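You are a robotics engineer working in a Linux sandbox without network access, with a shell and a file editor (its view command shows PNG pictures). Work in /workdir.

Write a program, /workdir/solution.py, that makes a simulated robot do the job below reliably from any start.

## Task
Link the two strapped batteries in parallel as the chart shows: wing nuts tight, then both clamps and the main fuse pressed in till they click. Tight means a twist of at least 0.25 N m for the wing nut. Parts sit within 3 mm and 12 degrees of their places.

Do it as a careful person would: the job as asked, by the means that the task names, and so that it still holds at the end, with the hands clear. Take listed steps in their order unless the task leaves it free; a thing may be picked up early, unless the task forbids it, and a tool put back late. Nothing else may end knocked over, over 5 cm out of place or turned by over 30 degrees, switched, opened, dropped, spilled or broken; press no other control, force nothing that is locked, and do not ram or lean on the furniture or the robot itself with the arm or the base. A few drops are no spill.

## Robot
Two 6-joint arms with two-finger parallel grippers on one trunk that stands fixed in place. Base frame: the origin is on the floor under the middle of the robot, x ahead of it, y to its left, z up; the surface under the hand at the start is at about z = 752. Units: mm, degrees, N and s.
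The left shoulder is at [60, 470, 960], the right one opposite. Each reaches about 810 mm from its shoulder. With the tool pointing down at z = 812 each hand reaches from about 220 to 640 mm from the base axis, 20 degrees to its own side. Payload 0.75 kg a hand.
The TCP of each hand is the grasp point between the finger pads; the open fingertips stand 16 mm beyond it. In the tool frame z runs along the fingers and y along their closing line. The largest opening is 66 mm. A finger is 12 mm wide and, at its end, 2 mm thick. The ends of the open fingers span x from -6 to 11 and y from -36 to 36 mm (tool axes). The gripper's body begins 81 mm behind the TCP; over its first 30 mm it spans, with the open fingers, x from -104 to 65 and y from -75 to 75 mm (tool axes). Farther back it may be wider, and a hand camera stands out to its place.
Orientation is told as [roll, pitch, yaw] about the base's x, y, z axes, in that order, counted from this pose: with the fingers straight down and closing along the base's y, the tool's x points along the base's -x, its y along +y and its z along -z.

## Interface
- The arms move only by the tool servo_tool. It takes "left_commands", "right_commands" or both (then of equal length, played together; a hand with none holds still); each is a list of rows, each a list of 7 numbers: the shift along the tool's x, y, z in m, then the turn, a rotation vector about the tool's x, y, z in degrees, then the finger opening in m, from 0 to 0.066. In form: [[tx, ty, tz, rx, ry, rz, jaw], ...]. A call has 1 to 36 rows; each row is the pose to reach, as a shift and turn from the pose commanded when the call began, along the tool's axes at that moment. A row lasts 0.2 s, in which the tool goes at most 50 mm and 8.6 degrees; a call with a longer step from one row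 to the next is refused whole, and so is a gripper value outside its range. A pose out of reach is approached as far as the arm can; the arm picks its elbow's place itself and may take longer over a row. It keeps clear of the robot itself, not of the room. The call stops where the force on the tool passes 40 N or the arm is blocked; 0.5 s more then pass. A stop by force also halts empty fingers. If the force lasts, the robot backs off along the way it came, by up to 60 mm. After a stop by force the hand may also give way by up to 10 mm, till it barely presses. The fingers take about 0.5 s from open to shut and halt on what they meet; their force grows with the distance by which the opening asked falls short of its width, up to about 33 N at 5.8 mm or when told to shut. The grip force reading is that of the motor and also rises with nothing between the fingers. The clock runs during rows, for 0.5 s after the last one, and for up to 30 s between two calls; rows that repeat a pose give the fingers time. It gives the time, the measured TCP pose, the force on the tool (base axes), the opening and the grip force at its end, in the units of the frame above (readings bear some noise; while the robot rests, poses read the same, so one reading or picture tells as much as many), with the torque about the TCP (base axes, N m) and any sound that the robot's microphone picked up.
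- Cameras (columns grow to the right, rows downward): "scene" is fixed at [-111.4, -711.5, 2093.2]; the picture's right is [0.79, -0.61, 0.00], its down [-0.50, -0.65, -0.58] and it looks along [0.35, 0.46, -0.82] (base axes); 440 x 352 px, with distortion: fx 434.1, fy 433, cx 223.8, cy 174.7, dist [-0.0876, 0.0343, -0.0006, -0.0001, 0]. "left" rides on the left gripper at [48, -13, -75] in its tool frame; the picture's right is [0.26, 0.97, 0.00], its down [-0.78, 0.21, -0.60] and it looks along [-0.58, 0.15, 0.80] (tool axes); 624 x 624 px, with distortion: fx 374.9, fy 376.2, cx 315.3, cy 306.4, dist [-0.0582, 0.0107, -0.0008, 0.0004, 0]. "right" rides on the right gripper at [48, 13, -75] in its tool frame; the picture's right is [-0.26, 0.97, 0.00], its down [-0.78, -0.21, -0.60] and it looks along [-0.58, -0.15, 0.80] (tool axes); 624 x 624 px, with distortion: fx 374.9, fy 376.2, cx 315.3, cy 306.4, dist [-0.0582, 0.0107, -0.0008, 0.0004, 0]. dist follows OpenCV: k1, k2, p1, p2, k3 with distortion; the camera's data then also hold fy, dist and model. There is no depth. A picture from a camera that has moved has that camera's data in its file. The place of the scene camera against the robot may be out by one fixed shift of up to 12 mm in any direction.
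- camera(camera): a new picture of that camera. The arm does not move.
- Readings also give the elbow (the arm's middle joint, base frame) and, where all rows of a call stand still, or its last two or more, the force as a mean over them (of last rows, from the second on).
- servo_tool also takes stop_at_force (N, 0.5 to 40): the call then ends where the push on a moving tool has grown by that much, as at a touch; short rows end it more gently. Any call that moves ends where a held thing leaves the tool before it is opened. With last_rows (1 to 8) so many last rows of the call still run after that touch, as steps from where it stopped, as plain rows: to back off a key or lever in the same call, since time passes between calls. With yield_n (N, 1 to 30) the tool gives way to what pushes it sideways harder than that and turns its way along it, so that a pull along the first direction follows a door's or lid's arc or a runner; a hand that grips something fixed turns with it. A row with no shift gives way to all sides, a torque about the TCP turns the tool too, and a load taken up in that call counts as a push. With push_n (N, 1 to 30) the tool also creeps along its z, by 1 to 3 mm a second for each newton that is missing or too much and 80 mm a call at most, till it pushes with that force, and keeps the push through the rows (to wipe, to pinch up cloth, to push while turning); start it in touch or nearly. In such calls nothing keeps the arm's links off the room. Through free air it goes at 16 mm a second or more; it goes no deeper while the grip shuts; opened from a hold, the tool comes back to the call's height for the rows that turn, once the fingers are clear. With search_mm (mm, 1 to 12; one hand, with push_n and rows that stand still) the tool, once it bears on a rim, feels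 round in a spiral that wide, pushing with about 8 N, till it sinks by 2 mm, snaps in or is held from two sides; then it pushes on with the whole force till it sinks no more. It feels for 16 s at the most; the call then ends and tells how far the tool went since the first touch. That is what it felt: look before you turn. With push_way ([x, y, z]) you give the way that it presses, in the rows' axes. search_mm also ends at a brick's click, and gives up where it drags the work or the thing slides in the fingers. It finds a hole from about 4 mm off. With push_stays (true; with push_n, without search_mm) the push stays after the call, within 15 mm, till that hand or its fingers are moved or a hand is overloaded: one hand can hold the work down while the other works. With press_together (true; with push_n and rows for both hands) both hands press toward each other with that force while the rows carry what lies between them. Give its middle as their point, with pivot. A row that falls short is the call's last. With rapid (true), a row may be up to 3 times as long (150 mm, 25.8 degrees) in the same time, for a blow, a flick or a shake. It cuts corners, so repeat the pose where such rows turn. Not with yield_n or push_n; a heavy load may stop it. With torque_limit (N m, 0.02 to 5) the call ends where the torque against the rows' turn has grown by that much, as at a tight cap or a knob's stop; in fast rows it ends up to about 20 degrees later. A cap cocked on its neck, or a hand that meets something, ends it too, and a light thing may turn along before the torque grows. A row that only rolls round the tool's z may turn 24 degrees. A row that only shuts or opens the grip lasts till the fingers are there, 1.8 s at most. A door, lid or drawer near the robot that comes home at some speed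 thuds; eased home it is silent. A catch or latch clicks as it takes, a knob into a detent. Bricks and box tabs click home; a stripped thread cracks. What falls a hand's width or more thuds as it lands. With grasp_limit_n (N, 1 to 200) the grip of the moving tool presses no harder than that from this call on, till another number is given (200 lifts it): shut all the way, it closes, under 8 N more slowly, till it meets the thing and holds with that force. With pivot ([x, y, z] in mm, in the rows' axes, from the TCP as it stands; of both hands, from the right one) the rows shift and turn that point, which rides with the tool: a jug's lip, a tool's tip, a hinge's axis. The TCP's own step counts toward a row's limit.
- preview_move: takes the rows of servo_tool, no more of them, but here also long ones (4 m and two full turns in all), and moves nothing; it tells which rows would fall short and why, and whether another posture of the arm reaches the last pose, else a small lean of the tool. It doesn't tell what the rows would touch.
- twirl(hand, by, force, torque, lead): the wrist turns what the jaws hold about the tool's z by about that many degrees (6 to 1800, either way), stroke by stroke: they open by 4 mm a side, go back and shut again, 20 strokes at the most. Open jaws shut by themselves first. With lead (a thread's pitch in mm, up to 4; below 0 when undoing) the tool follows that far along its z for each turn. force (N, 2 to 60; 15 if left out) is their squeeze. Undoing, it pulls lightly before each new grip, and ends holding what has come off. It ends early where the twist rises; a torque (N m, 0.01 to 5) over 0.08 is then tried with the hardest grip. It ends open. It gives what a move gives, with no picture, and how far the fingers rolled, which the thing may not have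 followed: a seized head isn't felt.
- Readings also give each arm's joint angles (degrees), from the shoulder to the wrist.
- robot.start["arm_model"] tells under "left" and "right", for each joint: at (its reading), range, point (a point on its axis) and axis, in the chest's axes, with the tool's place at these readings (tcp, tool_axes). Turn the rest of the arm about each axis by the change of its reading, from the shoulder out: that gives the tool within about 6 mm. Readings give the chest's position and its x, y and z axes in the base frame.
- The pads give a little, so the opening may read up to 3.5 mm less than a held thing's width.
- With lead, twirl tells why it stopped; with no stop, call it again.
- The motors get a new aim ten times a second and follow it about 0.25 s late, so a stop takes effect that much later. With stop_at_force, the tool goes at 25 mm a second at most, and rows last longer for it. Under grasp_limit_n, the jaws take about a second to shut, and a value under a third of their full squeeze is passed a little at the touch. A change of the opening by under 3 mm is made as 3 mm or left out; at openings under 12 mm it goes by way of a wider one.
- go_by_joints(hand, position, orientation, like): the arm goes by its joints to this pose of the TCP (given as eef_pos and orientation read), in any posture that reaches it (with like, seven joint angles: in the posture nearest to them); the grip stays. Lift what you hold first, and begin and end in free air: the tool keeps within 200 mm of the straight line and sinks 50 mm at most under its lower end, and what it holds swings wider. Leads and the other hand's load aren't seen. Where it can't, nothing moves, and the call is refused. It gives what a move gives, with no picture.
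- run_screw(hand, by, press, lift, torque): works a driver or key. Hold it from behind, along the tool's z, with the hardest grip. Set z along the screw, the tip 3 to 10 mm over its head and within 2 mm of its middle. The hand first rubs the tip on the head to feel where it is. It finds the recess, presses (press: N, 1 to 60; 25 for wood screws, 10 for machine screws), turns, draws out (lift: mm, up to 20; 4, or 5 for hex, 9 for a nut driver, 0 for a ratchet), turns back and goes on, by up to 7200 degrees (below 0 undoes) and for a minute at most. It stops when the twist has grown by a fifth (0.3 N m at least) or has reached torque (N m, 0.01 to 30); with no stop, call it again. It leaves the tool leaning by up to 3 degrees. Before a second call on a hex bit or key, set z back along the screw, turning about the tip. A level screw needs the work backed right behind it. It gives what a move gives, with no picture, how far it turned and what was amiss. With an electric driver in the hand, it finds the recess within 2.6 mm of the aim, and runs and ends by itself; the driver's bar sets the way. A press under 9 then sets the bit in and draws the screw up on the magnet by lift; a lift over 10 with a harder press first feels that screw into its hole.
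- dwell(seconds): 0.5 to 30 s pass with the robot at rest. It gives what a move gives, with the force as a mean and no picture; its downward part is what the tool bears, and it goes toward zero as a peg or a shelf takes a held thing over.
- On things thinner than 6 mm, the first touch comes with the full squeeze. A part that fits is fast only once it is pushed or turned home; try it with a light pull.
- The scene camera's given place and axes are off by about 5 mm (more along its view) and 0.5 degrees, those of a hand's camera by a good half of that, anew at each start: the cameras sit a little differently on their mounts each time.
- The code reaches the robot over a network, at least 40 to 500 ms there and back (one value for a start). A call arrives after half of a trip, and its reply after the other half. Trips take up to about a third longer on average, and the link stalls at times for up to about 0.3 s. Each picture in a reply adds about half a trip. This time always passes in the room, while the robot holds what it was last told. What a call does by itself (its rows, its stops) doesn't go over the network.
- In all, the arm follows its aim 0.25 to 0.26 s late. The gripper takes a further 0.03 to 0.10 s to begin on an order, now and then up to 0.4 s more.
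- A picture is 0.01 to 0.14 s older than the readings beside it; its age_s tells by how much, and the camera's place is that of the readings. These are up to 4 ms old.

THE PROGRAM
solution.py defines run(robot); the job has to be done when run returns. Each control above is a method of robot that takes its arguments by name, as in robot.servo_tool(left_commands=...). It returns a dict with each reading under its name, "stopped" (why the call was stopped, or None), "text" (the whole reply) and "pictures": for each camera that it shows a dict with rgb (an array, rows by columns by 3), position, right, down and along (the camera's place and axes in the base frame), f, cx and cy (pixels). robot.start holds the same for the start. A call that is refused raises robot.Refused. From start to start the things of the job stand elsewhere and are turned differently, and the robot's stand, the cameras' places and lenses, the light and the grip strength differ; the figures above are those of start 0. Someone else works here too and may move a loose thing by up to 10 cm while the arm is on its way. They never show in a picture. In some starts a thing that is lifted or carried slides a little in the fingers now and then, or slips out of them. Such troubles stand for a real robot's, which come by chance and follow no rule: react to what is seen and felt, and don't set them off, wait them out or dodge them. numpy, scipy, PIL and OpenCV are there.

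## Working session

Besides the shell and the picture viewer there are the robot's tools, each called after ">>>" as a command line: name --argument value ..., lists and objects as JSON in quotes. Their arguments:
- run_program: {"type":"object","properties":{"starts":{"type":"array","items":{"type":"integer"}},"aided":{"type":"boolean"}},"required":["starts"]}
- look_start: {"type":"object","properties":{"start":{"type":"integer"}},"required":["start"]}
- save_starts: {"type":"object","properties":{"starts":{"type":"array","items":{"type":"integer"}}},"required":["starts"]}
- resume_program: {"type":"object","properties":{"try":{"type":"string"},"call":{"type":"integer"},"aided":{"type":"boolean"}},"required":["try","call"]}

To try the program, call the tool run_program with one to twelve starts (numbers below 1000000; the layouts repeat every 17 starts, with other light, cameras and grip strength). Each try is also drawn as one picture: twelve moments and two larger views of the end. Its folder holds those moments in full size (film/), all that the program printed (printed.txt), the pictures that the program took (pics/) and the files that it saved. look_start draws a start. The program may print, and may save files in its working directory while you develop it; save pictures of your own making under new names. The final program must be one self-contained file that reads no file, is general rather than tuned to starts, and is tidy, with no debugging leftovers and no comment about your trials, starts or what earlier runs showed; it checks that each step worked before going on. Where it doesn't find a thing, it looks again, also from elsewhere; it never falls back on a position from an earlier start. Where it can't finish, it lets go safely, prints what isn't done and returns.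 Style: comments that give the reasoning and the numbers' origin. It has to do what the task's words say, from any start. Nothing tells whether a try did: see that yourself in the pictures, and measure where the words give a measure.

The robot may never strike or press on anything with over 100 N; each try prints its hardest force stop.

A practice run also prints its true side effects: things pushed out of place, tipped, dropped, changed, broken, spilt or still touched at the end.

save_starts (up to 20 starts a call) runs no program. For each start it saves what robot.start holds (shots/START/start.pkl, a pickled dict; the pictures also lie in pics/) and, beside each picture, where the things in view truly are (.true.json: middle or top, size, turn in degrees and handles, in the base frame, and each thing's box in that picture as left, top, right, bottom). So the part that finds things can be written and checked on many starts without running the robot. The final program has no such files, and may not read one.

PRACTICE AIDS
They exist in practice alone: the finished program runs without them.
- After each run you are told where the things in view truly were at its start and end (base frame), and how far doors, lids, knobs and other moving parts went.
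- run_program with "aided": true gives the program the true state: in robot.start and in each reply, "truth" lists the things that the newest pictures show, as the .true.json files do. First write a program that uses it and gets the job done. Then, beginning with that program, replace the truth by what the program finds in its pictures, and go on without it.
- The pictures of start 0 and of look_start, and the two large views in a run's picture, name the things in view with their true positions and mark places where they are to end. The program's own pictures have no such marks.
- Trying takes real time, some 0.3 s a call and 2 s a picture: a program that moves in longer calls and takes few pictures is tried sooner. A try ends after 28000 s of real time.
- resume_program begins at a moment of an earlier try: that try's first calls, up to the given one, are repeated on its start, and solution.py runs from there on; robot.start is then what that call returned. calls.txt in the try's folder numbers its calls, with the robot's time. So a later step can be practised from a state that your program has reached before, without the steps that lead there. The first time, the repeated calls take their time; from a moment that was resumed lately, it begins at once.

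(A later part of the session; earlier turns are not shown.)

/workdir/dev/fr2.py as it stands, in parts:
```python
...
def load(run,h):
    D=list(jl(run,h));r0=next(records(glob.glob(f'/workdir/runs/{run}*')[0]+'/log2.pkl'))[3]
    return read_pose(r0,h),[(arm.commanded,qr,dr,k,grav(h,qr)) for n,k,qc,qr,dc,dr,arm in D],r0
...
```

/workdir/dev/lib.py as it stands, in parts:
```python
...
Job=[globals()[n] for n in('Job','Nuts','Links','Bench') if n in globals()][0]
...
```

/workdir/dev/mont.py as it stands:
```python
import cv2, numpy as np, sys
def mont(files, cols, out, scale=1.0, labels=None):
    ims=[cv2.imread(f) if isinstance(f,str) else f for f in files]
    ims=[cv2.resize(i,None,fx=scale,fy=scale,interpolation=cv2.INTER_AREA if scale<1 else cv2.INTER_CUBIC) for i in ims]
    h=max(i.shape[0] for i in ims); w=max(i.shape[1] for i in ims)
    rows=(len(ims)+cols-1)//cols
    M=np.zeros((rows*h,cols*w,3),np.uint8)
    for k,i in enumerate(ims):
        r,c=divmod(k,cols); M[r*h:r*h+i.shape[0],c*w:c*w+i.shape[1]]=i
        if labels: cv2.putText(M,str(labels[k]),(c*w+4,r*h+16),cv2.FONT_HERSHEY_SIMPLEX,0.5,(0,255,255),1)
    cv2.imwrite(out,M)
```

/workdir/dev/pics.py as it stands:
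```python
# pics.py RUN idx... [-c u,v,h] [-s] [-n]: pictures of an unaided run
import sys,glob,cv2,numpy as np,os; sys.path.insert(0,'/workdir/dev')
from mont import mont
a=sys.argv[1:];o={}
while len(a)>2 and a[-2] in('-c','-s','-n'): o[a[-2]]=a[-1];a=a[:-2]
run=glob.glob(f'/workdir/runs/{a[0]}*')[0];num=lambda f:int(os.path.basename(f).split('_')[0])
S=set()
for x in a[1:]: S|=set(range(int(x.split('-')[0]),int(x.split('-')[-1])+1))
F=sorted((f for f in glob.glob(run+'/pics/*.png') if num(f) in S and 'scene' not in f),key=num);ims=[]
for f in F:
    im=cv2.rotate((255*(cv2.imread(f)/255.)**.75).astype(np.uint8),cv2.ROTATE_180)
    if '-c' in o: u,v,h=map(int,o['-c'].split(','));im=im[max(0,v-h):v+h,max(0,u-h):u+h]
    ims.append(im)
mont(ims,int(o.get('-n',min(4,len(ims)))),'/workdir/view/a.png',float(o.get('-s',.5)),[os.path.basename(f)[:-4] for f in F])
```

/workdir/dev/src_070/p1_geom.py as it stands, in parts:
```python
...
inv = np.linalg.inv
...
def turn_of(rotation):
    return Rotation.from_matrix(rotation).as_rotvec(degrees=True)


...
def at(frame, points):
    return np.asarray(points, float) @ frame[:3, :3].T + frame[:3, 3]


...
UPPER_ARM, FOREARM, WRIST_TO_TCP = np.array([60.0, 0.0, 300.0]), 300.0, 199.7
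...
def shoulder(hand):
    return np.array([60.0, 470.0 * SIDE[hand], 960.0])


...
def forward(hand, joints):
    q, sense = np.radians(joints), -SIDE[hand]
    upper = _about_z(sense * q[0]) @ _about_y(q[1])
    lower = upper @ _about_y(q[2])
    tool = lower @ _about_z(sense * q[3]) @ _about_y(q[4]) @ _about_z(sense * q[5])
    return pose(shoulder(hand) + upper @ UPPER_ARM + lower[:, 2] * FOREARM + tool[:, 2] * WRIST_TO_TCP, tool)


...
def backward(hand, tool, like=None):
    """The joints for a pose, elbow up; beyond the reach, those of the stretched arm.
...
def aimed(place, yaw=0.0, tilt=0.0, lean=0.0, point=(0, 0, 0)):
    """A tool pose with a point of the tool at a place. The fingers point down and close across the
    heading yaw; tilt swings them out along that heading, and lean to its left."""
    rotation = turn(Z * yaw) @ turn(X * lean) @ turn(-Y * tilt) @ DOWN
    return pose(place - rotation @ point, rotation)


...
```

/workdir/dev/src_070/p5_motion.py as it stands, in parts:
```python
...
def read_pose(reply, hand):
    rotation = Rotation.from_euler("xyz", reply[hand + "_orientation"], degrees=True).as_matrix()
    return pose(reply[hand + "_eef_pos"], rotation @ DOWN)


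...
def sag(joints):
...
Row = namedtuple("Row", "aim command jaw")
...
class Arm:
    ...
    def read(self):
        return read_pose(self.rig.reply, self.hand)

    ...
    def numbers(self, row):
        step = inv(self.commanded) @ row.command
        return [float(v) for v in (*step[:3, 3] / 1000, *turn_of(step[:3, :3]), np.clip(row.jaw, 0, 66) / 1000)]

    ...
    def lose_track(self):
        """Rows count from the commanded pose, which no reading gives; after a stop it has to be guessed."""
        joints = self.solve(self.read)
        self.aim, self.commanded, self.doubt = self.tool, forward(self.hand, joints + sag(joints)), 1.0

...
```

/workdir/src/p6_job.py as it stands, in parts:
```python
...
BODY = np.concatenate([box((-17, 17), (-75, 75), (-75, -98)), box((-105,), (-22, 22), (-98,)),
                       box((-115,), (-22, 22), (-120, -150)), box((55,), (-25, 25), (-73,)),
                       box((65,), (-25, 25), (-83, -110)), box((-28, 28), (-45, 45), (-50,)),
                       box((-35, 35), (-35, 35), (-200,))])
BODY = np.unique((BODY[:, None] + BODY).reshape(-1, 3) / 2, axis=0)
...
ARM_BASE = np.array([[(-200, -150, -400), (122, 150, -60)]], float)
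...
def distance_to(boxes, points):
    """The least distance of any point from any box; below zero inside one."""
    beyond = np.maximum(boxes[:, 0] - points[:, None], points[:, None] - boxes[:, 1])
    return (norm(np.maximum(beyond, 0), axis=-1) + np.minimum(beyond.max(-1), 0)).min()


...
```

View /workdir/runs/079_start263/film.png

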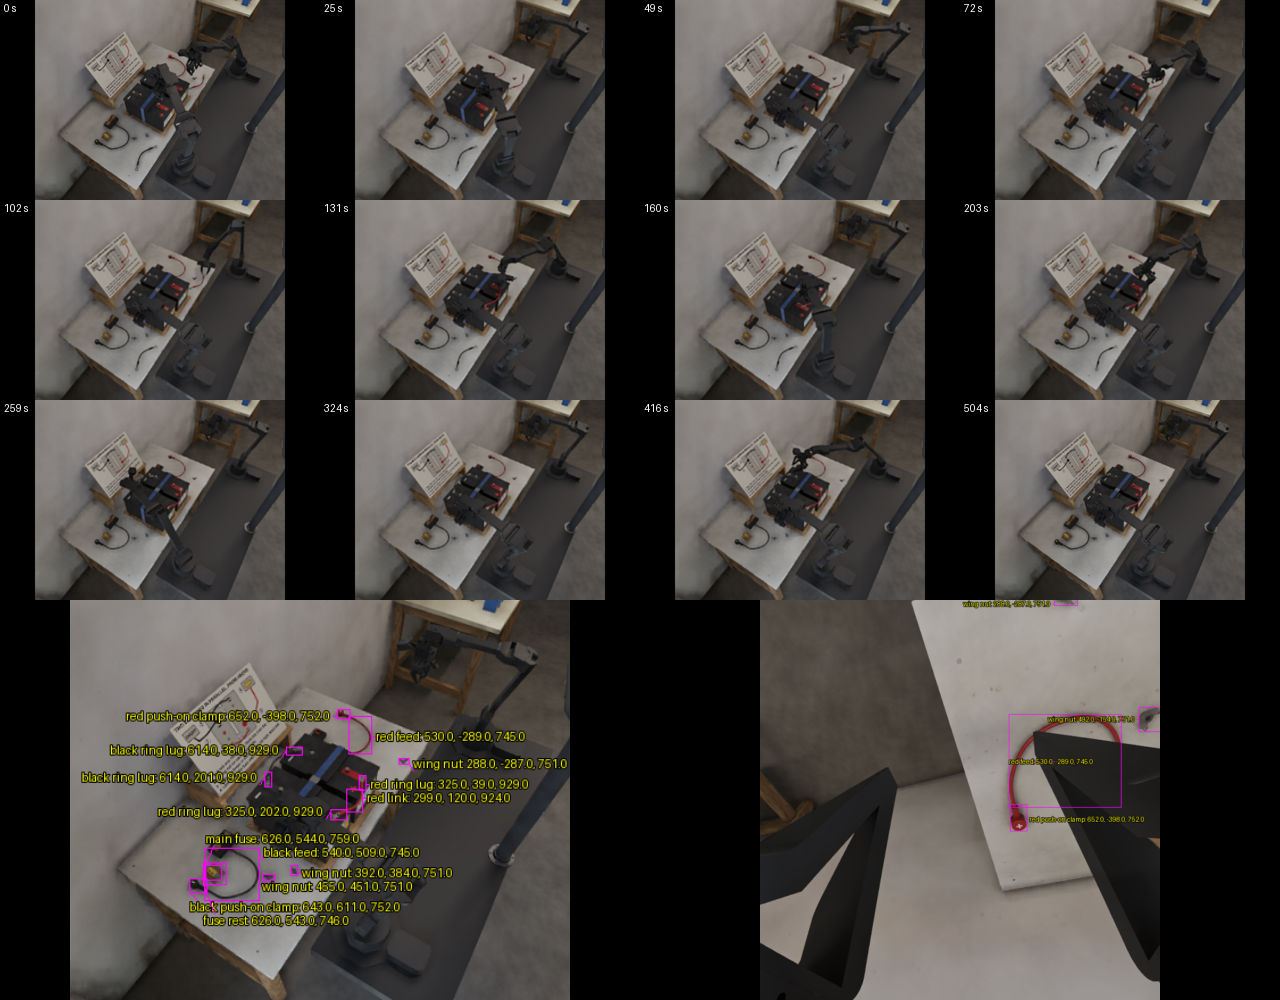

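```bash
cd /workdir && python dev/pics.py 079_start263 237-274 -s 0.5 -n 5; cat > solution.py <<'F'
def run(robot):
    print(robot.start['text'])
F
sed -n '/def take(/,/def move_clear/p' src/p6_*.py; sed -n '/def travel/,/def move(/p' src/p6_*.py;  sed -n '/def within_reach/,/def gap/p' src/p6_*.py
```

```text
    def take(self, arm, part, found, hold):
        """Comes down on a part, shuts the fingers and lifts it. Gives its pose in the tool, or None."""
        self.move(arm, self.within_reach(arm, backed_off(found @ hold, 28)), speed=15)
        fit = self.look(arm).find(part.shape, [found], spread(1.5, 1.5, 1.5, 0.7, 0.7, 2.5))
        note("take", fit.share, fit.count, change_to(found, fit.pose))
        if fit.share < 0.4 or self.fitted(part, fit.pose):
            return None
        grasp = fit.pose @ hold
        self.move(arm, shifted(grasp, Z * 12), grasp, speed=7)
        # Fingertips that already stand on the ground would only be twisted by a correction.
        miss = at(arm.tool, FINGERTIP) - at(grasp, FINGERTIP)
        if arm.force[2] > 10 and miss[2] < 6:
            grasp = shifted(grasp, Z * miss[2])
            arm.ease()
        elif part.name == NUT.name or norm(miss / [2, 2, 3]) > 1:
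            arm.settle(grasp, tolerance=1.2, tries=2)
        held = inv(arm.tool) @ fit.pose
        note("at grasp", change_to(grasp, arm.tool), arm.joints, arm.force)
        if norm(change_to(grasp, arm.tool)) < 7:
            arm.grip(0)
            self.sources[arm] = grasp
            gripped = 5 < arm.opening < part.width + 2
            if gripped and not arm.go(shifted(arm.aim, Z * 24), speed=8) and arm.tool[2, 3] > grasp[2, 3] + 7:
                held = self.in_hand(arm, part, self.look(arm), held)
                if held is not None:
                    return held
        note("not taken", arm.opening)
        self.put_back(arm)
        return None

    def in_hand(self, arm, part, view, held):
        """Measures a held part's pose in the tool anew; it may have slid, or swung round between the pads.
        None if it isn't there."""
        swung = [turned_about(held, PAD, Y * angle) for angle in range(-75, 76, 15)]
        for guesses, doubt in (([held], 1.5), ([held], 4.5), (swung, 3)):
            covariance = in_axes(spread(*doubt * np.array([1, 1, 1, 1.5, 3, 1.5])), view.tool[:3, :3])
            fit = view.find(part.shape, [view.tool @ guess for guess in guesses], covariance)
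            note("held" if fit.share < 0.6 or norm(change_to(held, inv(view.tool) @ fit.pose)) > 4 else ".", round(fit.share, 2), int(fit.count), change_to(held, inv(view.tool) @ fit.pose), arm.opening)
            if fit.share > 0.5 and fit.count > 25 and arm.opening > 5:
                view.screens.append((part.shape, inv(view.camera) @ fit.pose, 1.0))
                return inv(view.tool) @ fit.pose
        return None

    def still_held(self, arm, part, view, held):
        held = self.in_hand(arm, part, view, held)
        if held is None:
            raise Trouble(f"the {part.name} slipped out")
        return held

    def pick(self, arm, part, found, choose):
        """Picks up a part from about where it was seen, with the hold that choose(pose) gives.
        Gives its pose in the tool, or None."""
        def approach(hold):
            self.travel(arm, self.within_reach(arm, backed_off(found @ hold.tool, 70)), part.width + part.play)
        for _ in range(3):
            approach(choose(found))
            found = self.find_again(arm, part, found)
            hold = None if found is None else choose(found)
            if hold is None or hold.strain > AWKWARD:
                return None
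            if norm(change_to(arm.tool, found @ hold.tool)[3:]) > 15:
                approach(hold)
            held = self.take(arm, part, found, hold.tool)
            if held is not None:
                return held
        return None

    def try_fetch(self, arm, part, choose, limits, found=None):
        """Picks up a part from where it has been found, or else from wherever it is sighted."""
        for found in chain([] if found is None else [found], self.sightings(arm, part, choose, limits)):
            held = self.pick(arm, part, found, choose)
            if held is not None:
                return held
        return None

    def fetch(self, arm, part, choose, found=None):
        """Finds a part and picks it up. Gives its pose in the tool."""
        held = self.try_fetch(arm, part, choose, (AWKWARD, AWKWARD), found)
        if held is None:
            raise Trouble(f"the {part.name} was not picked up")
        return held

    def free_spots(self, arm):
        """Places on the table that the latest search shows bare, with room for the open fingers."""
        spots = np.array([(x, y * arm.side, self.table) for x in range(300, 521, 44) for y in range(200, 561, 40)])
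        spots = spots[self.overhead(arm, True).bare(spots)]
        if not len(spots):
            raise Trouble("there is no room to set a part down")
        return spots

    def move_clear(self, arm, part, found, middle, step, overhead=None):
    def travel(self, arm, target, jaw=None, speed=36.0, height=TRAVEL_HEIGHT):
        """Goes straight to a pose if the way is open, else up, across and down."""
        way_there = interpolated(arm.aim, target, 15, 8)
        tips = at(inv(self.bank), [at(tool, FINGERTIP) for tool in way_there])
        low = (abs(tips[:, :2]) < OBSTACLES[1, 1, :2] + 40).all(1) & (tips[:, 2] < height - 25)
        over = [self.raised(arm, arm.aim, height), self.raised(arm, target, height)]
        start, end = posture(arm, over[0], arm.joints[3] + arm.joints[5]), posture(arm, over[1])
        if abs((end - start)[[3, 5]].sum()) > 110:
            # The shortest turn might lead past the last joint's end, so the hand turns as the joints would.
            turns = [(share, forward(arm.hand, start + share * (end - start))[:3, :3]) for share in (1 / 3, 2 / 3)]
            over[1:1] = [self.within_reach(arm, pose(between(*over, share)[:3, 3], turned)) for share, turned in turns]
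        if len(over) > 2 or low.any() or min(self.gap(tool) for tool in way_there) < 15:
            self.move(arm, *over, target, jaw=jaw, speed=speed)
        else:
            self.move(arm, target, jaw=jaw, speed=speed)

    def carry(self, arm, held, goal):
        """Takes a held part to a pose, slowly and low."""
        self.travel(arm, self.within_reach(arm, goal @ inv(held)), speed=20, height=CARRY_HEIGHT)

    def move(self, arm, *targets, **options):
    def within_reach(self, arm, tool):
        """The pose with no more bend of the wrist than that has, drawn in as far as an easy stretch needs,
        or moved out of the way of the arm's base."""
        joints = backward(arm.hand, tool)
        if joints[4] > MOST_BEND:
            tool = pose(tool[:3, 3], forward(arm.hand, np.r_[joints[:4], MOST_BEND, joints[5]])[:3, :3])
        wrist = at(tool, -Z * WRIST_TO_TCP) - shoulder(arm.hand)
        excess = norm(wrist[:2]) - np.sqrt(EASY_STRETCH ** 2 - wrist[2] ** 2)
        return shifted(tool, X * max(4 - self.base_gap(arm, tool), 0) - way(heading(wrist)) * max(excess, 0))

    def leaned(self, arm, tool, point, most=EASY_STRETCH):
        """A pose tipped outward about a point till the arm's stretch is within a limit; by 14 degrees and up
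        to a tilt of 45 at most."""
        for _ in range(7):
            if stretch(arm.hand, tool) > most and angle_between(tool[:3, 2], -Z) < 43:
                tool = turned_about(tool, point, 2 * way(bearing(arm, point) - 90))
        return tool

    def raised(self, arm, tool, height=TRAVEL_HEIGHT):
        return self.within_reach(arm, shifted(tool, Z * max(self.bank[2, 3] + height - tool[2, 3], 0)))

    def gap(self, tool):
```

View /workdir/view/a.png

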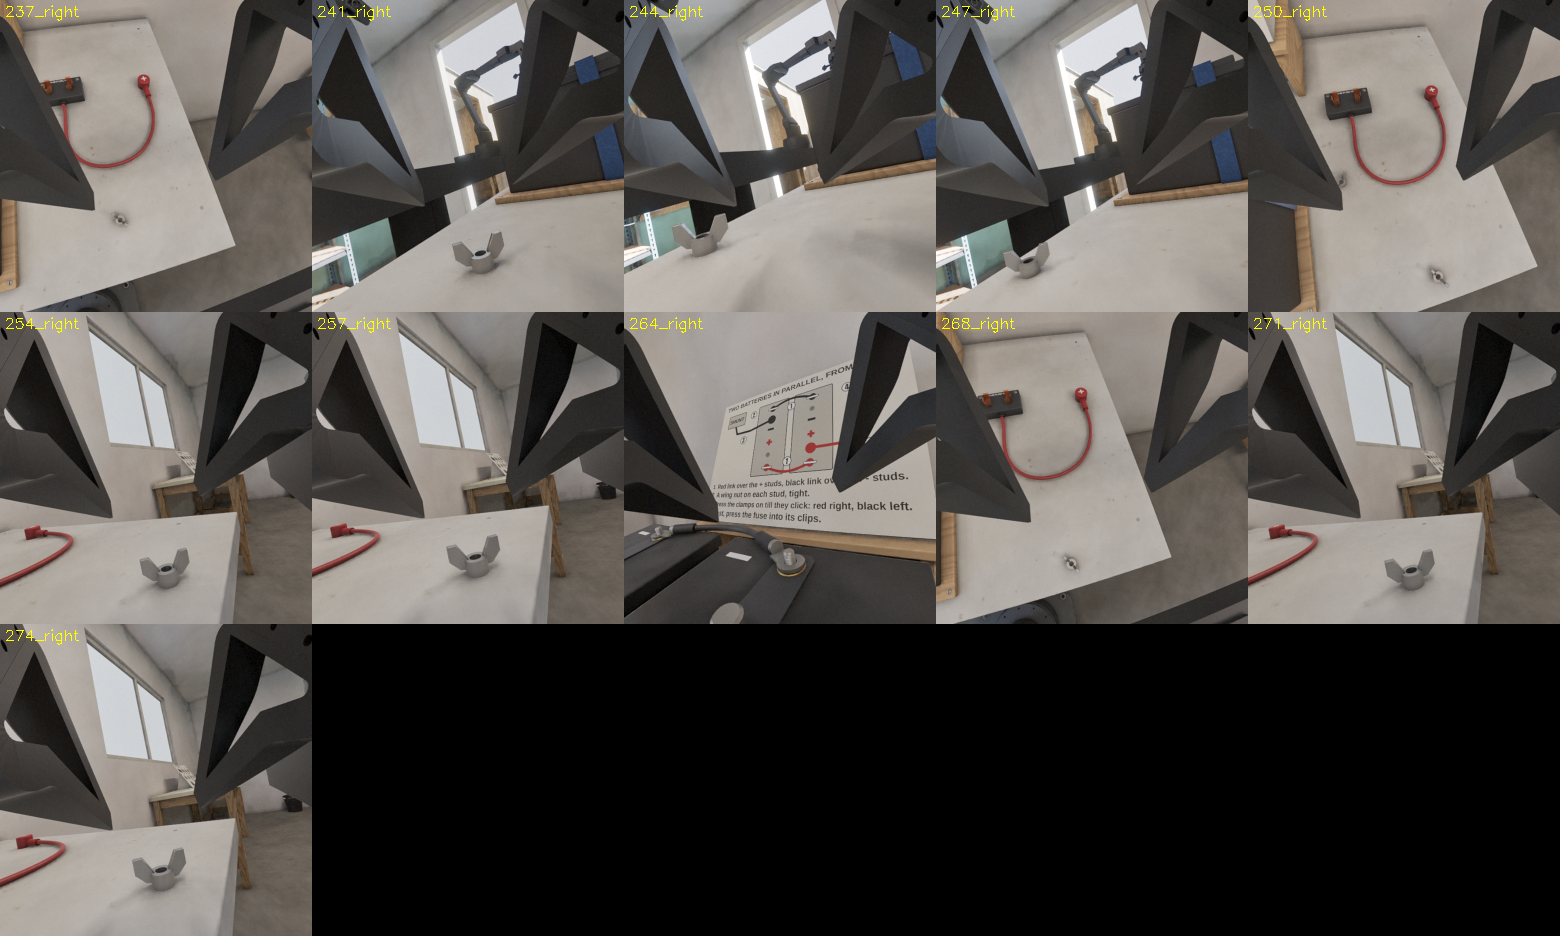

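>>> resume_program --try "079_start263" --call 221

```text
start 263: the program ran to its end; ended at 375 s after 0 calls; force stops 0; side effects: none; picture: runs/080_start263/film.png
truly, at the start (base frame, mm): red ring lug middle [321.0, -178.0, 746.0], turned -128.0 degrees; red ring lug middle [294.0, -339.0, 746.0], turned 108.0 degrees; black ring lug middle [321.0, 599.0, 746.0], turned -68.0 degrees; black ring lug middle [305.0, 437.0, 746.0], turned 56.0 degrees; wing nut middle [492.0, -154.0, 751.0], turned -34.0 degrees; wing nut middle [350.0, -274.0, 751.0], turned 39.0 degrees; red push-on clamp middle [652.0, -398.0, 752.0], turned -178.0 degrees; wing nut middle [392.0, 384.0, 751.0], turned -20.0 degrees; wing nut middle [455.0, 451.0, 751.0], turned 27.0 degrees; black push-on clamp middle [643.0, 611.0, 752.0], turned 6.0 degrees; main fuse middle [626.0, 544.0, 759.0], turned -6.0 degrees; red link middle [282.0, -254.0, 745.0]
truly, at the end (base frame, mm): red ring lug middle [325.0, 202.0, 929.0], turned -118.0 degrees; red ring lug middle [325.0, 39.0, 929.0], turned 118.0 degrees; black ring lug middle [614.0, 201.0, 929.0], turned -62.0 degrees; black ring lug middle [614.0, 38.0, 929.0], turned 62.0 degrees; wing nut middle [288.0, -287.0, 751.0], turned 33.0 degrees; red push-on clamp middle [652.0, -398.0, 752.0], turned -178.0 degrees; wing nut middle [392.0, 384.0, 751.0], turned -20.0 degrees; wing nut middle [455.0, 451.0, 751.0], turned 27.0 degrees; black push-on clamp middle [643.0, 611.0, 752.0], turned 6.0 degrees; main fuse middle [626.0, 544.0, 759.0], turned -6.0 degrees; red feed middle [530.0, -289.0, 745.0]; red link middle [299.0, 120.0, 924.0]; black feed middle [540.0, 509.0, 745.0]; fuse rest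 middle [626.0, 543.0, 746.0], turned -6.0 degrees
time: 374.9
left_eef_pos: [336.9, 436.1, 1070.1]
left_orientation: [2.9, -1.6, -2.3]
left_contact_force: [0.9, -0.7, -1.3]
left_ft_torque: [-0.01, -0.03, -0.01]
left_gripper_width: 66.1
left_grasp_force: 0.1
left_joint angles: [9.2, -16.0, 0.0, 105.1, -3.1, 89.7, 6.8]
left_elbow: [34.9, 474.0, 1264.9]
right_eef_pos: [264.3, -243.5, 809.3]
right_orientation: [-0.5, -56.7, -52.0]
right_contact_force: [-1.0, 0.7, 1.2]
right_ft_torque: [-0.07, 0.02, -0.06]
right_gripper_width: 47.9
right_grasp_force: 0.1
right_joint angles: [74.0, 34.1, 0.0, 114.6, -43.3, 77.8, 154.3]
right_elbow: [119.9, -261.0, 1175.1]
right hand out of reach, approached as far as the arm can: row 1 (row 1: the arm would meet the robot's body; short by 10.0 mm and 1.0 degrees)
right joints allow a turn about the tool's z of: [0.0, -40.0]
chest position: [-0.0, -0.0, 959.8]
chest axes: [[1.0, 0.0, 0.0], [0.0, 1.0, 0.0], [0.0, 0.0, 1.0]]
```

```bash
cd /workdir; sed -n 1,32p src/p6_*.py; cat dev/base0.py | head -40; sed -n '/def base_gap/,/def occupy/p' src/p6_*.py; sed -n '/^class Bench/,/def look/p' src/p6_*.py; grep -n "def posture" -A12 src/*.py; grep -n "WRIST_TO_TCP =" src/*.py; grep -n "def aimed" -A10 src/*.py; grep -n "def call" -A14 src/p5*.py
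```

```text
# ------------------------------------------------------------------ finding and picking

# The corners of the gripper's body (tool frame): the rail, the block opposite the camera, the camera,
# the fingers' roots and the wrist. The points halfway between them stand for its edges.
BODY = np.concatenate([box((-17, 17), (-75, 75), (-75, -98)), box((-105,), (-22, 22), (-98,)),
                       box((-115,), (-22, 22), (-120, -150)), box((55,), (-25, 25), (-73,)),
                       box((65,), (-25, 25), (-83, -110)), box((-28, 28), (-45, 45), (-50,)),
                       box((-35, 35), (-35, 35), (-200,))])
BODY = np.unique((BODY[:, None] + BODY).reshape(-1, 3) / 2, axis=0)

# Boxes to keep the body off (batteries' frame): the table, the batteries, their ridge, the chart, the posts.
OBSTACLES = np.array([[(-900, -900, -400), (900, 900, -TABLE_BELOW_WASHERS)], [(-165, -186, -400), (165, 186, -2)],
                      [(-40, -186, -400), (40, 186, 11)], [(225, -215, -400), (600, 215, 300)]]
                     + [[(x - 8, y - 8, -400), (x + 8, y + 8, POST_HEIGHT)]
                        for x in (POST_X, -POST_X) for y in (TERMINAL_Y, -TERMINAL_Y)], float)

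# The robot keeps its gripper out of this box round the arm's own base (from the shoulder; from preview_move).
ARM_BASE = np.array([[(-200, -150, -400), (122, 150, -60)]], float)

EASY_STRETCH = 580.0        # beyond it the robot's own solver trails the rows
MOST_BEND = JOINT_HIGH[4] - 8
# A way to hold a part: the tool's pose in the part's frame, and how awkward it is for the arm.
Hold = namedtuple("Hold", "tool strain")


EASY, AWKWARD = 2.5, 20.0                               # limits of the strain
PAD = np.array([4.0, 0.0, 12.0])                        # the middle of the pads' lower end


def fingertips(jaw):
import numpy as np, pickle, time, cv2
from scipy.spatial.transform import Rotation as Rot
R0=np.diag([-1.,1,-1])
def rpy(r,p,y): return Rot.from_euler('xyz',[r,p,y],degrees=True).as_matrix()@R0
def to_rpy(R): return Rot.from_matrix(R@R0.T).as_euler('xyz',degrees=True)
def rv(R): return Rot.from_matrix(R).as_rotvec(degrees=True)
def vr(v): return Rot.from_rotvec(v,degrees=True).as_matrix()
class Bot:
    def __init__(s,robot):
        s.r=robot; s.log=[]; s.last=robot.start; s.rec('start',None,robot.start)
        s.cmd={h:s.pose(h) for h in('left','right')}
        s.jaw={h:robot.start[h+'_gripper_width']/1000 for h in('left','right')}
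    def rec(s,name,args,rep):
        r={k:v for k,v in rep.items() if k!='pictures'}
        r['pictures']={c:{k:v for k,v in p.items() if k!='rgb'} for c,p in rep.get('pictures',{}).items()}
        for c,p in rep.get('pictures',{}).items():
            cv2.imwrite(f'im_{len(s.log):03d}_{c}.png',p['rgb'][...,::-1])
        s.log.append((name,args,r)); pickle.dump(s.log,open('log.pkl','wb'))
    def call(s,name,**a):
        t=time.time()
        rep=getattr(s.r,name)(**a)
        s.rec(name,a,rep)
        if 'left_eef_pos' in rep or 'right_eef_pos' in rep: s.last={**s.last,**rep}
        print(len(s.log)-1,name,'real %.1f'%(time.time()-t),'t',rep.get('time'),'stopped',rep.get('stopped'),list(rep.get('pictures',{})))
        return rep
    def pose(s,h): return np.array(s.last[h+'_eef_pos'],float),rpy(*s.last[h+'_orientation'])
    def rows(s,h,p,R,jaw,n):
        p0,Rc=s.cmd[h]; d=Rc.T@(np.array(p,float)-p0); w=rv(Rc.T@R)
        return [[*(d*k/n/1000),*(w*k/n),jaw] for k in range(1,n+1)]
    def need(s,h,p,R,v,w):
        p0,Rc=s.cmd[h]
        return max(1,int(np.ceil(max(np.linalg.norm(np.array(p)-p0)/v,np.linalg.norm(rv(Rc.T@R))/w))))
    def move(s,goals,v=35,w=7,hold=0,**kw):
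        n=max(s.need(h,g[0],g[1],v,w) for h,g in goals.items()); a={}
        for h,g in goals.items():
            if len(g)>2: s.jaw[h]=g[2]/1000
            rows=s.rows(h,g[0],g[1],s.jaw[h],n); a[h+'_commands']=[[float(x) for x in r] for r in rows+rows[-1:]*hold]
        rep=s.call('servo_tool',**a,**kw)
        for h,g in goals.items():
            s.cmd[h]=(np.array(g[0],float),g[1]); p,R=s.pose(h)
    def base_gap(self, arm, tool):
        """How far it stays from the arm's base, as the robot reckons it."""
        if tool[0, 3] > 420:
            return 50.0
        read = self.rig.calibration.read_tool(arm.hand, tool, None)
        return distance_to(ARM_BASE + shoulder(arm.hand), at(read, BODY))

    def occupy(self, place, radius, height):
class Bench:
    """The two arms at the table: calibration, searching and picking."""

    def __init__(self, robot):
        self.rig = Rig(robot)
        self.left, self.right = self.rig.left, self.rig.right
        self.obstacles = OBSTACLES
        self.sources = {}                # for a hand that holds something, the tool's pose where it took it
        self.views = {}                  # each arm's latest pictures of the table (True) and of the batteries (False)
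        self.nearby = {}                 # for each hand, the batteries' pose as it last showed where the hand works
        self.snapped = {}                # for each part that has snapped in, the count of pops till then
        self.threaded = set()            # the studs, as (arm, end), whose nut is known to be on the thread
        self.fuse_spot = None            # where the fuse was laid for the other hand
        self.retry = False               # whether the present step has been begun before

    @property
    def bank(self):
        return self.rig.calibration.bank()

    @property
    def table(self):
        return self.bank[2, 3] - TABLE_BELOW_WASHERS

    def up_top(self, point):
        return point[2] > self.table + TABLE_BELOW_WASHERS / 2

    def ground(self, point):
        """The point under another, on the table or on the batteries."""
        return np.r_[point[:2], self.bank[2, 3] - 1.5 if self.up_top(point) else self.table]

    def look(self, arm):
src/p6_job.py:48:def posture(arm, tool, spin=0.0):
src/p6_job.py-49-    """The joints for a pose, with the wrist's two rolling joints together as near as may be to a spin."""
src/p6_job.py-50-    joints = backward(arm.hand, tool)
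src/p6_job.py-51-    joints[5] = spin + wrap(joints[3] + joints[5] - spin) - joints[3]
src/p6_job.py-52-    return joints
src/p6_job.py-53-
src/p6_job.py-54-
src/p6_job.py-55-def easiest(holds):
src/p6_job.py-56-    return min(holds, key=lambda hold: hold.strain)
src/p6_job.py-57-
src/p6_job.py-58-
src/p6_job.py-59-def bearing(arm, point):
src/p6_job.py-60-    return heading(point - shoulder(arm.hand))
src/p1_geom.py:113:UPPER_ARM, FOREARM, WRIST_TO_TCP = np.array([60.0, 0.0, 300.0]), 300.0, 199.7
src/p1_geom.py:160:def aimed(place, yaw=0.0, tilt=0.0, lean=0.0, point=(0, 0, 0)):
src/p1_geom.py-161-    """A tool pose with a point of the tool at a place. The fingers point down and close across the
src/p1_geom.py-162-    heading yaw; tilt swings them out along that heading, and lean to its left."""
src/p1_geom.py-163-    rotation = turn(Z * yaw) @ turn(X * lean) @ turn(-Y * tilt) @ DOWN
src/p1_geom.py-164-    return pose(place - rotation @ point, rotation)
src/p1_geom.py-165-
src/p1_geom.py-166-
src/p1_geom.py-167-def levelled(frame):
src/p1_geom.py-168-    return upright(frame[:3, 3], heading(frame[:3, 0]))
79:    def call(self, name, **arguments):
80-        try:
81-            self.reply = getattr(self.robot, name)(**arguments)
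82-        except self.robot.Refused as refusal:
83-            raise Trouble(f"the robot refused a move: {refusal}") from refusal
84-        self.listen(self.reply)
85-        return self.reply
86-
87-    def listen(self, reply):
88-        sounds = [line for line in reply["text"].splitlines() if "heard" in line]
89-        self.snaps += any("snap" in line or "click" in line for line in sounds)
90-        self.pops += any("pop" in line for line in sounds)
91-
92-    def play(self, paths, free=True, **options):
93-        """Sends {arm: rows} in calls of up to 36 rows. Gives why it stopped, or None.
```

```bash
cd /workdir && cat > solution.py <<'F'
import sys; sys.path.insert(0,'/workdir/dev')
from lib import *
import re,time
def run(robot):
    job=Job(robot);arm=job.right;arm.lose_track();out=[];t0=time.time();shown=0
    for z in (765,850,960):
      for y in (-300,-220,-140,-60):
        for yaw,tilt in ((-55,55),(-20,55),(-55,30),(-20,30),(20,40),(-80,40),(0,0),(-60,0),(0,-25),(60,20)):
            T=[aimed(np.array([400.,y,1000]),yaw,tilt)]+[aimed(np.array([x,y,z],float),yaw,tilt) for x in range(420,170,-10)]
            try: t=robot.preview_move(right_commands=[arm.numbers(Row(p,p,50)) for p in T])['text']
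            except robot.Refused as e: t='REFUSED '+str(e)
            out.append((z,y,yaw,tilt,T,t))
            if 'body' in t and shown<2: shown+=1;print(t[:900])
            if time.time()-t0>300: break
    pickle.dump(out,open('prev.pkl','wb'));print(len(out),time.time()-t0)
F
```

```text
(no output)
```

>>> resume_program --try "079_start263" --call 214

```text
start 263: the program crashed; ended at 363 s after 0 calls; force stops 0; side effects: none; picture: runs/081_start263/film.png
truly, at the start (base frame, mm): red ring lug middle [321.0, -178.0, 746.0], turned -128.0 degrees; red ring lug middle [294.0, -339.0, 746.0], turned 108.0 degrees; black ring lug middle [321.0, 599.0, 746.0], turned -68.0 degrees; black ring lug middle [305.0, 437.0, 746.0], turned 56.0 degrees; wing nut middle [492.0, -154.0, 751.0], turned -34.0 degrees; wing nut middle [350.0, -274.0, 751.0], turned 39.0 degrees; red push-on clamp middle [652.0, -398.0, 752.0], turned -178.0 degrees; wing nut middle [392.0, 384.0, 751.0], turned -20.0 degrees; wing nut middle [455.0, 451.0, 751.0], turned 27.0 degrees; black push-on clamp middle [643.0, 611.0, 752.0], turned 6.0 degrees; main fuse middle [626.0, 544.0, 759.0], turned -6.0 degrees; red link middle [282.0, -254.0, 745.0]
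truly, at the end (base frame, mm): red ring lug middle [325.0, 202.0, 929.0], turned -118.0 degrees; red ring lug middle [325.0, 39.0, 929.0], turned 118.0 degrees; black ring lug middle [614.0, 201.0, 929.0], turned -62.0 degrees; black ring lug middle [614.0, 38.0, 929.0], turned 62.0 degrees; wing nut middle [492.0, -154.0, 751.0], turned -34.0 degrees; wing nut middle [288.0, -287.0, 751.0], turned 33.0 degrees; red push-on clamp middle [652.0, -398.0, 752.0], turned -178.0 degrees; wing nut middle [392.0, 384.0, 751.0], turned -20.0 degrees; wing nut middle [455.0, 451.0, 751.0], turned 27.0 degrees; black push-on clamp middle [643.0, 611.0, 752.0], turned 6.0 degrees; main fuse middle [626.0, 544.0, 759.0], turned -6.0 degrees; red feed middle [530.0, -289.0, 745.0]; red link middle [299.0, 120.0, 924.0]; black feed middle [540.0, 509.0, 745.0]; black link middle [640.0, 120.0, 924.0]; fuse rest middle [626.0, 543.0, 746.0], turned -6.0 degrees
Traceback (most recent call last):
  File "solution.py", line 5, in run
    job=Job(robot);arm=job.right;arm.lose_track();out=[];t0=time.time();shown=0
  File "/workdir/src/p6_job.py", line 77, in __init__
    self.rig = Rig(robot)
               ~~~^^^^^^^
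  File "/workdir/src/p5_motion.py", line 76, in __init__
    hand: inv(read_pose(robot.start, hand)) @ camera_pose(robot.start["pictures"][hand]) for hand in HANDS})
                                                          ~~~~~~~~~~~~~~~~~~~~~~~^^^^^^
KeyError: 'left'
```

```bash
cd /workdir && python - <<'F'
s=open('solution.py').read()
s=s.replace("job=Job(robot);arm=job.right;arm.lose_track();","j=backward('right',read_pose(robot.start,'right'));C=forward('right',j+sag(j));num=lambda p:[float(v) for v in (*(inv(C)@p)[:3,3]/1000,*turn_of((inv(C)@p)[:3,:3]),0.05)];").replace("arm.numbers(Row(p,p,50))","num(p)")
open('solution.py','w').write(s)
F
```

```text
(no output)
```

>>> resume_program --try "079_start263" --call 214

```text
start 263: the program ran to its end; ended at 413 s after 120 calls; force stops 0; side effects: none; picture: runs/082_start263/film.png
truly, at the start (base frame, mm): red ring lug middle [321.0, -178.0, 746.0], turned -128.0 degrees; red ring lug middle [294.0, -339.0, 746.0], turned 108.0 degrees; black ring lug middle [321.0, 599.0, 746.0], turned -68.0 degrees; black ring lug middle [305.0, 437.0, 746.0], turned 56.0 degrees; wing nut middle [492.0, -154.0, 751.0], turned -34.0 degrees; wing nut middle [350.0, -274.0, 751.0], turned 39.0 degrees; red push-on clamp middle [652.0, -398.0, 752.0], turned -178.0 degrees; wing nut middle [392.0, 384.0, 751.0], turned -20.0 degrees; wing nut middle [455.0, 451.0, 751.0], turned 27.0 degrees; black push-on clamp middle [643.0, 611.0, 752.0], turned 6.0 degrees; main fuse middle [626.0, 544.0, 759.0], turned -6.0 degrees; red link middle [282.0, -254.0, 745.0]
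truly, at the end (base frame, mm): red ring lug middle [325.0, 202.0, 929.0], turned -118.0 degrees; red ring lug middle [325.0, 39.0, 929.0], turned 118.0 degrees; black ring lug middle [614.0, 201.0, 929.0], turned -62.0 degrees; black ring lug middle [614.0, 38.0, 929.0], turned 62.0 degrees; wing nut middle [492.0, -154.0, 751.0], turned -34.0 degrees; wing nut middle [288.0, -287.0, 751.0], turned 33.0 degrees; red push-on clamp middle [652.0, -398.0, 752.0], turned -178.0 degrees; wing nut middle [392.0, 384.0, 751.0], turned -20.0 degrees; wing nut middle [455.0, 451.0, 751.0], turned 27.0 degrees; black push-on clamp middle [643.0, 611.0, 752.0], turned 6.0 degrees; main fuse middle [626.0, 544.0, 759.0], turned -6.0 degrees; red feed middle [530.0, -289.0, 745.0]; red link middle [299.0, 120.0, 924.0]; black feed middle [540.0, 509.0, 745.0]; black link middle [640.0, 120.0, 924.0]; fuse rest middle [626.0, 543.0, 746.0], turned -6.0 degrees
right hand would fall short: row 16, 17, 18, 19, 20, 21, 22, 23, 24, 25, 26 (row 16: the arm would meet the robot's body; short by 11.0 mm and 0.0 degrees; no clear posture reaches the last pose from here)
right hand would fall short: row 12, 13, 14, 15, 16, 17, 18, 19, 20, 21, 22, 23, 24, 25, 26 (row 12: the arm would meet the robot's body; short by 12.0 mm and 0.0 degrees; no clear posture reaches the last pose from here)
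120 50.908069133758545
```

```bash
cd /workdir && cat > dev/e31.py <<'F'
from lib import *
import re
out=pickle.load(open('runs/082_start263/prev.pkl','rb'))
S=shoulder('right')
for z,y,yaw,tilt,T,t in out:
    m=re.search(r'\(row (\d+): ([^;]*); short by ([\d.]+)',t)
    if not m: continue
    k=int(m[1])-1;p=T[k].copy();p[0,3]+=float(m[3]) if k>1 else 0
    B=at(p,BODY);i=B[:,0].argmin()
    print(z,y,yaw,tilt,'k',k,m[2][-22:],m[3],'x',p[0,3],'basegap %.0f'%distance_to(ARM_BASE+S,B),'minx',B[i].round(),'wrist',at(p,-Z*WRIST_TO_TCP).round())
F
python dev/e31.py | tr -s ' ' | sed 's/ meet the robot.s body/B/' ; grep -n "def distance_to" -A6 src/*.py
```

```text
765 -300 -55 55 k 15B 11.0 x 291.0 basegap 26 minx [ 157. -169. 851.] wrist [ 197. -166. 880.]
765 -300 -20 55 k 11B 12.0 x 332.0 basegap 15 minx [ 147. -270. 851.] wrist [ 178. -244. 880.]
765 -300 -55 30 k 16B 5.0 x 275.0 basegap 13 minx [ 172. -213. 921.] wrist [ 218. -218. 938.]
765 -300 -20 30 k 17B 8.0 x 268.0 basegap -5 minx [ 134. -288. 921.] wrist [ 174. -266. 938.]
765 -300 20 40 k 13 (1 is at the shoulder) 11.0 x 311.0 basegap -4 minx [ 153. -320. 896.] wrist [ 190. -344. 918.]
765 -300 -80 40 k 17B 5.0 x 265.0 basegap 38 minx [ 178. -238. 829.] wrist [ 243. -174. 918.]
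765 -300 0 0 k 20B 6.0 x 236.0 basegap -5 minx [ 171. -325. 875.] wrist [ 236. -300. 965.]
765 -300 -60 0 k 19B 9.0 x 249.0 basegap -3 minx [ 176. -323. 863.] wrist [ 249. -300. 965.]
765 -300 0 -25 k 25B 10.0 x 190.0 basegap -6 minx [ 166. -325. 868.] wrist [ 274. -300. 946.]
765 -300 60 20 k 17B 5.0 x 265.0 basegap -2 minx [ 175. -305. 851.] wrist [ 231. -359. 953.]
765 -220 -55 55 k 15B 11.0 x 291.0 basegap 101 minx [157. -89. 851.] wrist [197. -86. 880.]
765 -220 -20 55 k 10B 6.0 x 336.0 basegap 75 minx [ 151. -190. 851.] wrist [ 182. -164. 880.]
765 -220 -55 30 k 16B 5.0 x 275.0 basegap 78 minx [ 172. -133. 921.] wrist [ 218. -138. 938.]
765 -220 -20 30 k 17B 8.0 x 268.0 basegap 48 minx [ 134. -208. 921.] wrist [ 174. -186. 938.]
765 -220 20 40 k 16B 12.0 x 282.0 basegap 13 minx [ 124. -240. 896.] wrist [ 161. -264. 918.]
765 -220 -80 40 k 17B 5.0 x 265.0 basegap 102 minx [ 178. -158. 829.] wrist [243. -94. 918.]
765 -220 0 0 k 20B 6.0 x 236.0 basegap 45 minx [ 171. -245. 875.] wrist [ 236. -220. 965.]
765 -220 -60 0 k 19B 10.0 x 250.0 basegap 49 minx [ 177. -243. 863.] wrist [ 250. -220. 965.]
765 -220 0 -25 k 25B 9.0 x 189.0 basegap 34 minx [ 165. -245. 868.] wrist [ 273. -220. 946.]
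765 -220 60 20 k 17B 5.0 x 265.0 basegap 29 minx [ 175. -225. 851.] wrist [ 231. -279. 953.]
765 -140 -55 55 k 15B 11.0 x 291.0 basegap 180 minx [157. -9. 851.] wrist [197. -6. 880.]
765 -140 -20 55 k 10B 8.0 x 338.0 basegap 148 minx [ 153. -110. 851.] wrist [184. -84. 880.]
765 -140 -55 30 k 16B 5.0 x 275.0 basegap 156 minx [172. -53. 921.] wrist [218. -58. 938.]
765 -140 -20 30 k 17B 8.0 x 268.0 basegap 124 minx [ 134. -128. 921.] wrist [ 174. -106. 938.]
765 -140 20 40 k 16B 12.0 x 282.0 basegap 89 minx [ 124. -160. 896.] wrist [ 161. -184. 918.]
765 -140 -80 40 k 17B 5.0 x 265.0 basegap 172 minx [178. -78. 829.] wrist [243. -14. 918.]
765 -140 0 0 k 20B 7.0 x 237.0 basegap 112 minx [ 172. -165. 875.] wrist [ 237. -140. 965.]
765 -140 -60 0 k 19B 12.0 x 252.0 basegap 116 minx [ 179. -163. 863.] wrist [ 252. -140. 965.]
765 -140 0 -25 k 25B 9.0 x 189.0 basegap 108 minx [ 165. -165. 868.] wrist [ 273. -140. 946.]
765 -140 60 20 k 17B 5.0 x 265.0 basegap 98 minx [ 175. -145. 851.] wrist [ 231. -199. 953.]
765 -60 -55 55 k 0 the arm is stretched 10.0 x 400.0 basegap 325 minx [ 266. 71. 1086.] wrist [ 306. 74. 1115.]
765 -60 -20 55 k 10B 8.0 x 338.0 basegap 223 minx [153. -30. 851.] wrist [184. -4. 880.]
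765 -60 -55 30 k 16B 5.0 x 275.0 basegap 232 minx [172. 27. 921.] wrist [218. 22. 938.]
765 -60 -20 30 k 17B 8.0 x 268.0 basegap 201 minx [134. -48. 921.] wrist [174. -26. 938.]
765 -60 20 40 k 16B 12.0 x 282.0 basegap 169 minx [124. -80. 896.] wrist [ 161. -104. 918.]
765 -60 -80 40 k 0 (1 is at the shoulder) 40.0 x 400.0 basegap 351 minx [ 313. 2. 1064.] wrist [ 378. 66. 1153.]
765 -60 0 0 k 20B 7.0 x 237.0 basegap 189 minx [172. -85. 875.] wrist [237. -60. 965.]
765 -60 -60 0 k 19B 12.0 x 252.0 basegap 185 minx [179. -83. 863.] wrist [252. -60. 965.]
765 -60 0 -25 k 0 (1 is at the shoulder) 38.0 x 400.0 basegap 341 minx [ 376. -85. 1103.] wrist [ 484. -60. 1181.]
765 -60 60 20 k 17B 5.0 x 265.0 basegap 169 minx [175. -65. 851.] wrist [ 231. -119. 953.]
850 -300 -55 55 k 23B 11.0 x 211.0 basegap 15 minx [ 77. -169. 936.] wrist [ 117. -166. 965.]
850 -300 -20 55 k 25B 13.0 x 193.0 basegap -21 minx [ 8. -270. 936.] wrist [ 39. -244. 965.]
850 -300 -55 30 k 23B 13.0 x 213.0 basegap 7 minx [ 110. -213. 1006.] wrist [ 156. -218. 1023.]
850 -300 -20 30 k 24B 5.0 x 195.0 basegap -7 minx [ 61. -288. 1006.] wrist [ 101. -266. 1023.]
850 -300 20 40 k 24B 5.0 x 195.0 basegap -30 minx [ 37. -320. 981.] wrist [ 74. -344. 1003.]
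850 -300 -80 40 k 22B 6.0 x 216.0 basegap 24 minx [ 129. -238. 914.] wrist [ 194. -174. 1003.]
850 -300 0 0 k 25B 9.0 x 189.0 basegap 0 minx [ 124. -325. 960.] wrist [ 189. -300. 1050.]
850 -300 -60 0 k 22B 5.0 x 215.0 basegap 0 minx [ 142. -323. 948.] wrist [ 215. -300. 1050.]
850 -300 0 -25 k 25B 12.0 x 192.0 basegap 9 minx [ 168. -325. 953.] wrist [ 276. -300. 1031.]
850 -300 60 20 k 22B 4.0 x 214.0 basegap -6 minx [ 124. -305. 936.] wrist [ 180. -359. 1038.]
850 -220 -55 55 k 23B 12.0 x 212.0 basegap 95 minx [ 78. -89. 936.] wrist [118. -86. 965.]
850 -220 -20 55 k 24B 5.0 x 195.0 basegap 48 minx [ 10. -190. 936.] wrist [ 41. -164. 965.]
850 -220 -55 30 k 23B 13.0 x 213.0 basegap 75 minx [ 110. -133. 1006.] wrist [ 156. -138. 1023.]
850 -220 -20 30 k 24B 6.0 x 196.0 basegap 44 minx [ 62. -208. 1006.] wrist [ 102. -186. 1023.]
850 -220 20 40 k 24B 6.0 x 196.0 basegap 8 minx [ 38. -240. 981.] wrist [ 75. -264. 1003.]
850 -220 -80 40 k 22B 7.0 x 217.0 basegap 103 minx [ 130. -158. 914.] wrist [ 195. -94. 1003.]
850 -220 0 0 k 25B 9.0 x 189.0 basegap 35 minx [ 124. -245. 960.] wrist [ 189. -220. 1050.]
850 -220 -60 0 k 22B 5.0 x 215.0 basegap 48 minx [ 142. -243. 948.] wrist [ 215. -220. 1050.]
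850 -220 0 -25 k 24B 4.0 x 194.0 basegap 45 minx [ 170. -245. 953.] wrist [ 278. -220. 1031.]
850 -220 60 20 k 22B 5.0 x 215.0 basegap 15 minx [ 125. -225. 936.] wrist [ 181. -279. 1038.]
850 -140 -55 55 k 22B 5.0 x 215.0 basegap 175 minx [ 81. -9. 936.] wrist [121. -6. 965.]
850 -140 -20 55 k 24B 6.0 x 196.0 basegap 127 minx [ 11. -110. 936.] wrist [ 42. -84. 965.]
850 -140 -55 30 k 22B 4.0 x 214.0 basegap 152 minx [ 111. -53. 1006.] wrist [ 157. -58. 1023.]
850 -140 -20 30 k 24B 7.0 x 197.0 basegap 120 minx [ 63. -128. 1006.] wrist [ 103. -106. 1023.]
850 -140 20 40 k 24B 8.0 x 198.0 basegap 85 minx [ 40. -160. 981.] wrist [ 77. -184. 1003.]
850 -140 -80 40 k 22B 7.0 x 217.0 basegap 178 minx [130. -78. 914.] wrist [ 195. -14. 1003.]
850 -140 0 0 k 25B 9.0 x 189.0 basegap 108 minx [ 124. -165. 960.] wrist [ 189. -140. 1050.]
850 -140 -60 0 k 22B 5.0 x 215.0 basegap 111 minx [ 142. -163. 948.] wrist [ 215. -140. 1050.]
850 -140 0 -25 k 24B 4.0 x 194.0 basegap 112 minx [ 170. -165. 953.] wrist [ 278. -140. 1031.]
850 -140 60 20 k 22B 5.0 x 215.0 basegap 88 minx [ 125. -145. 936.] wrist [ 181. -199. 1038.]
850 -60 -55 55 k 0 the arm is stretched 10.0 x 400.0 basegap 325 minx [ 266. 71. 1086.] wrist [ 306. 74. 1115.]
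850 -60 -20 55 k 24B 9.0 x 199.0 basegap 207 minx [ 14. -30. 936.] wrist [ 45. -4. 965.]
850 -60 -55 30 k 22B 5.0 x 215.0 basegap 230 minx [ 112. 27. 1006.] wrist [ 158. 22. 1023.]
850 -60 -20 30 k 24B 7.0 x 197.0 basegap 199 minx [ 63. -48. 1006.] wrist [ 103. -26. 1023.]
850 -60 20 40 k 24B 9.0 x 199.0 basegap 164 minx [ 41. -80. 981.] wrist [ 78. -104. 1003.]
850 -60 -80 40 k 0 (1 is at the shoulder) 40.0 x 400.0 basegap 351 minx [ 313. 2. 1064.] wrist [ 378. 66. 1153.]
850 -60 0 0 k 25B 9.0 x 189.0 basegap 187 minx [124. -85. 960.] wrist [ 189. -60. 1050.]
850 -60 -60 0 k 22B 6.0 x 216.0 basegap 178 minx [143. -83. 948.] wrist [ 216. -60. 1050.]
850 -60 0 -25 k 0 (1 is at the shoulder) 38.0 x 400.0 basegap 341 minx [ 376. -85. 1103.] wrist [ 484. -60. 1181.]
850 -60 60 20 k 22B 6.0 x 216.0 basegap 165 minx [126. -65. 936.] wrist [ 182. -119. 1038.]
960 -60 -55 55 k 0 the arm is stretched 10.0 x 400.0 basegap 325 minx [ 266. 71. 1086.] wrist [ 306. 74. 1115.]
960 -60 -80 40 k 0 (1 is at the shoulder) 40.0 x 400.0 basegap 351 minx [ 313. 2. 1064.] wrist [ 378. 66. 1153.]
960 -60 0 -25 k 0 (1 is at the shoulder) 38.0 x 400.0 basegap 341 minx [ 376. -85. 1103.] wrist [ 484. -60. 1181.]
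src/p6_job.py:42:def distance_to(boxes, points):
src/p6_job.py-43-    """The least distance of any point from any box; below zero inside one."""
src/p6_job.py-44-    beyond = np.maximum(boxes[:, 0] - points[:, None], points[:, None] - boxes[:, 1])
src/p6_job.py-45-    return (norm(np.maximum(beyond, 0), axis=-1) + np.minimum(beyond.max(-1), 0)).min()
src/p6_job.py-46-
src/p6_job.py-47-
src/p6_job.py-48-def posture(arm, tool, spin=0.0):
```

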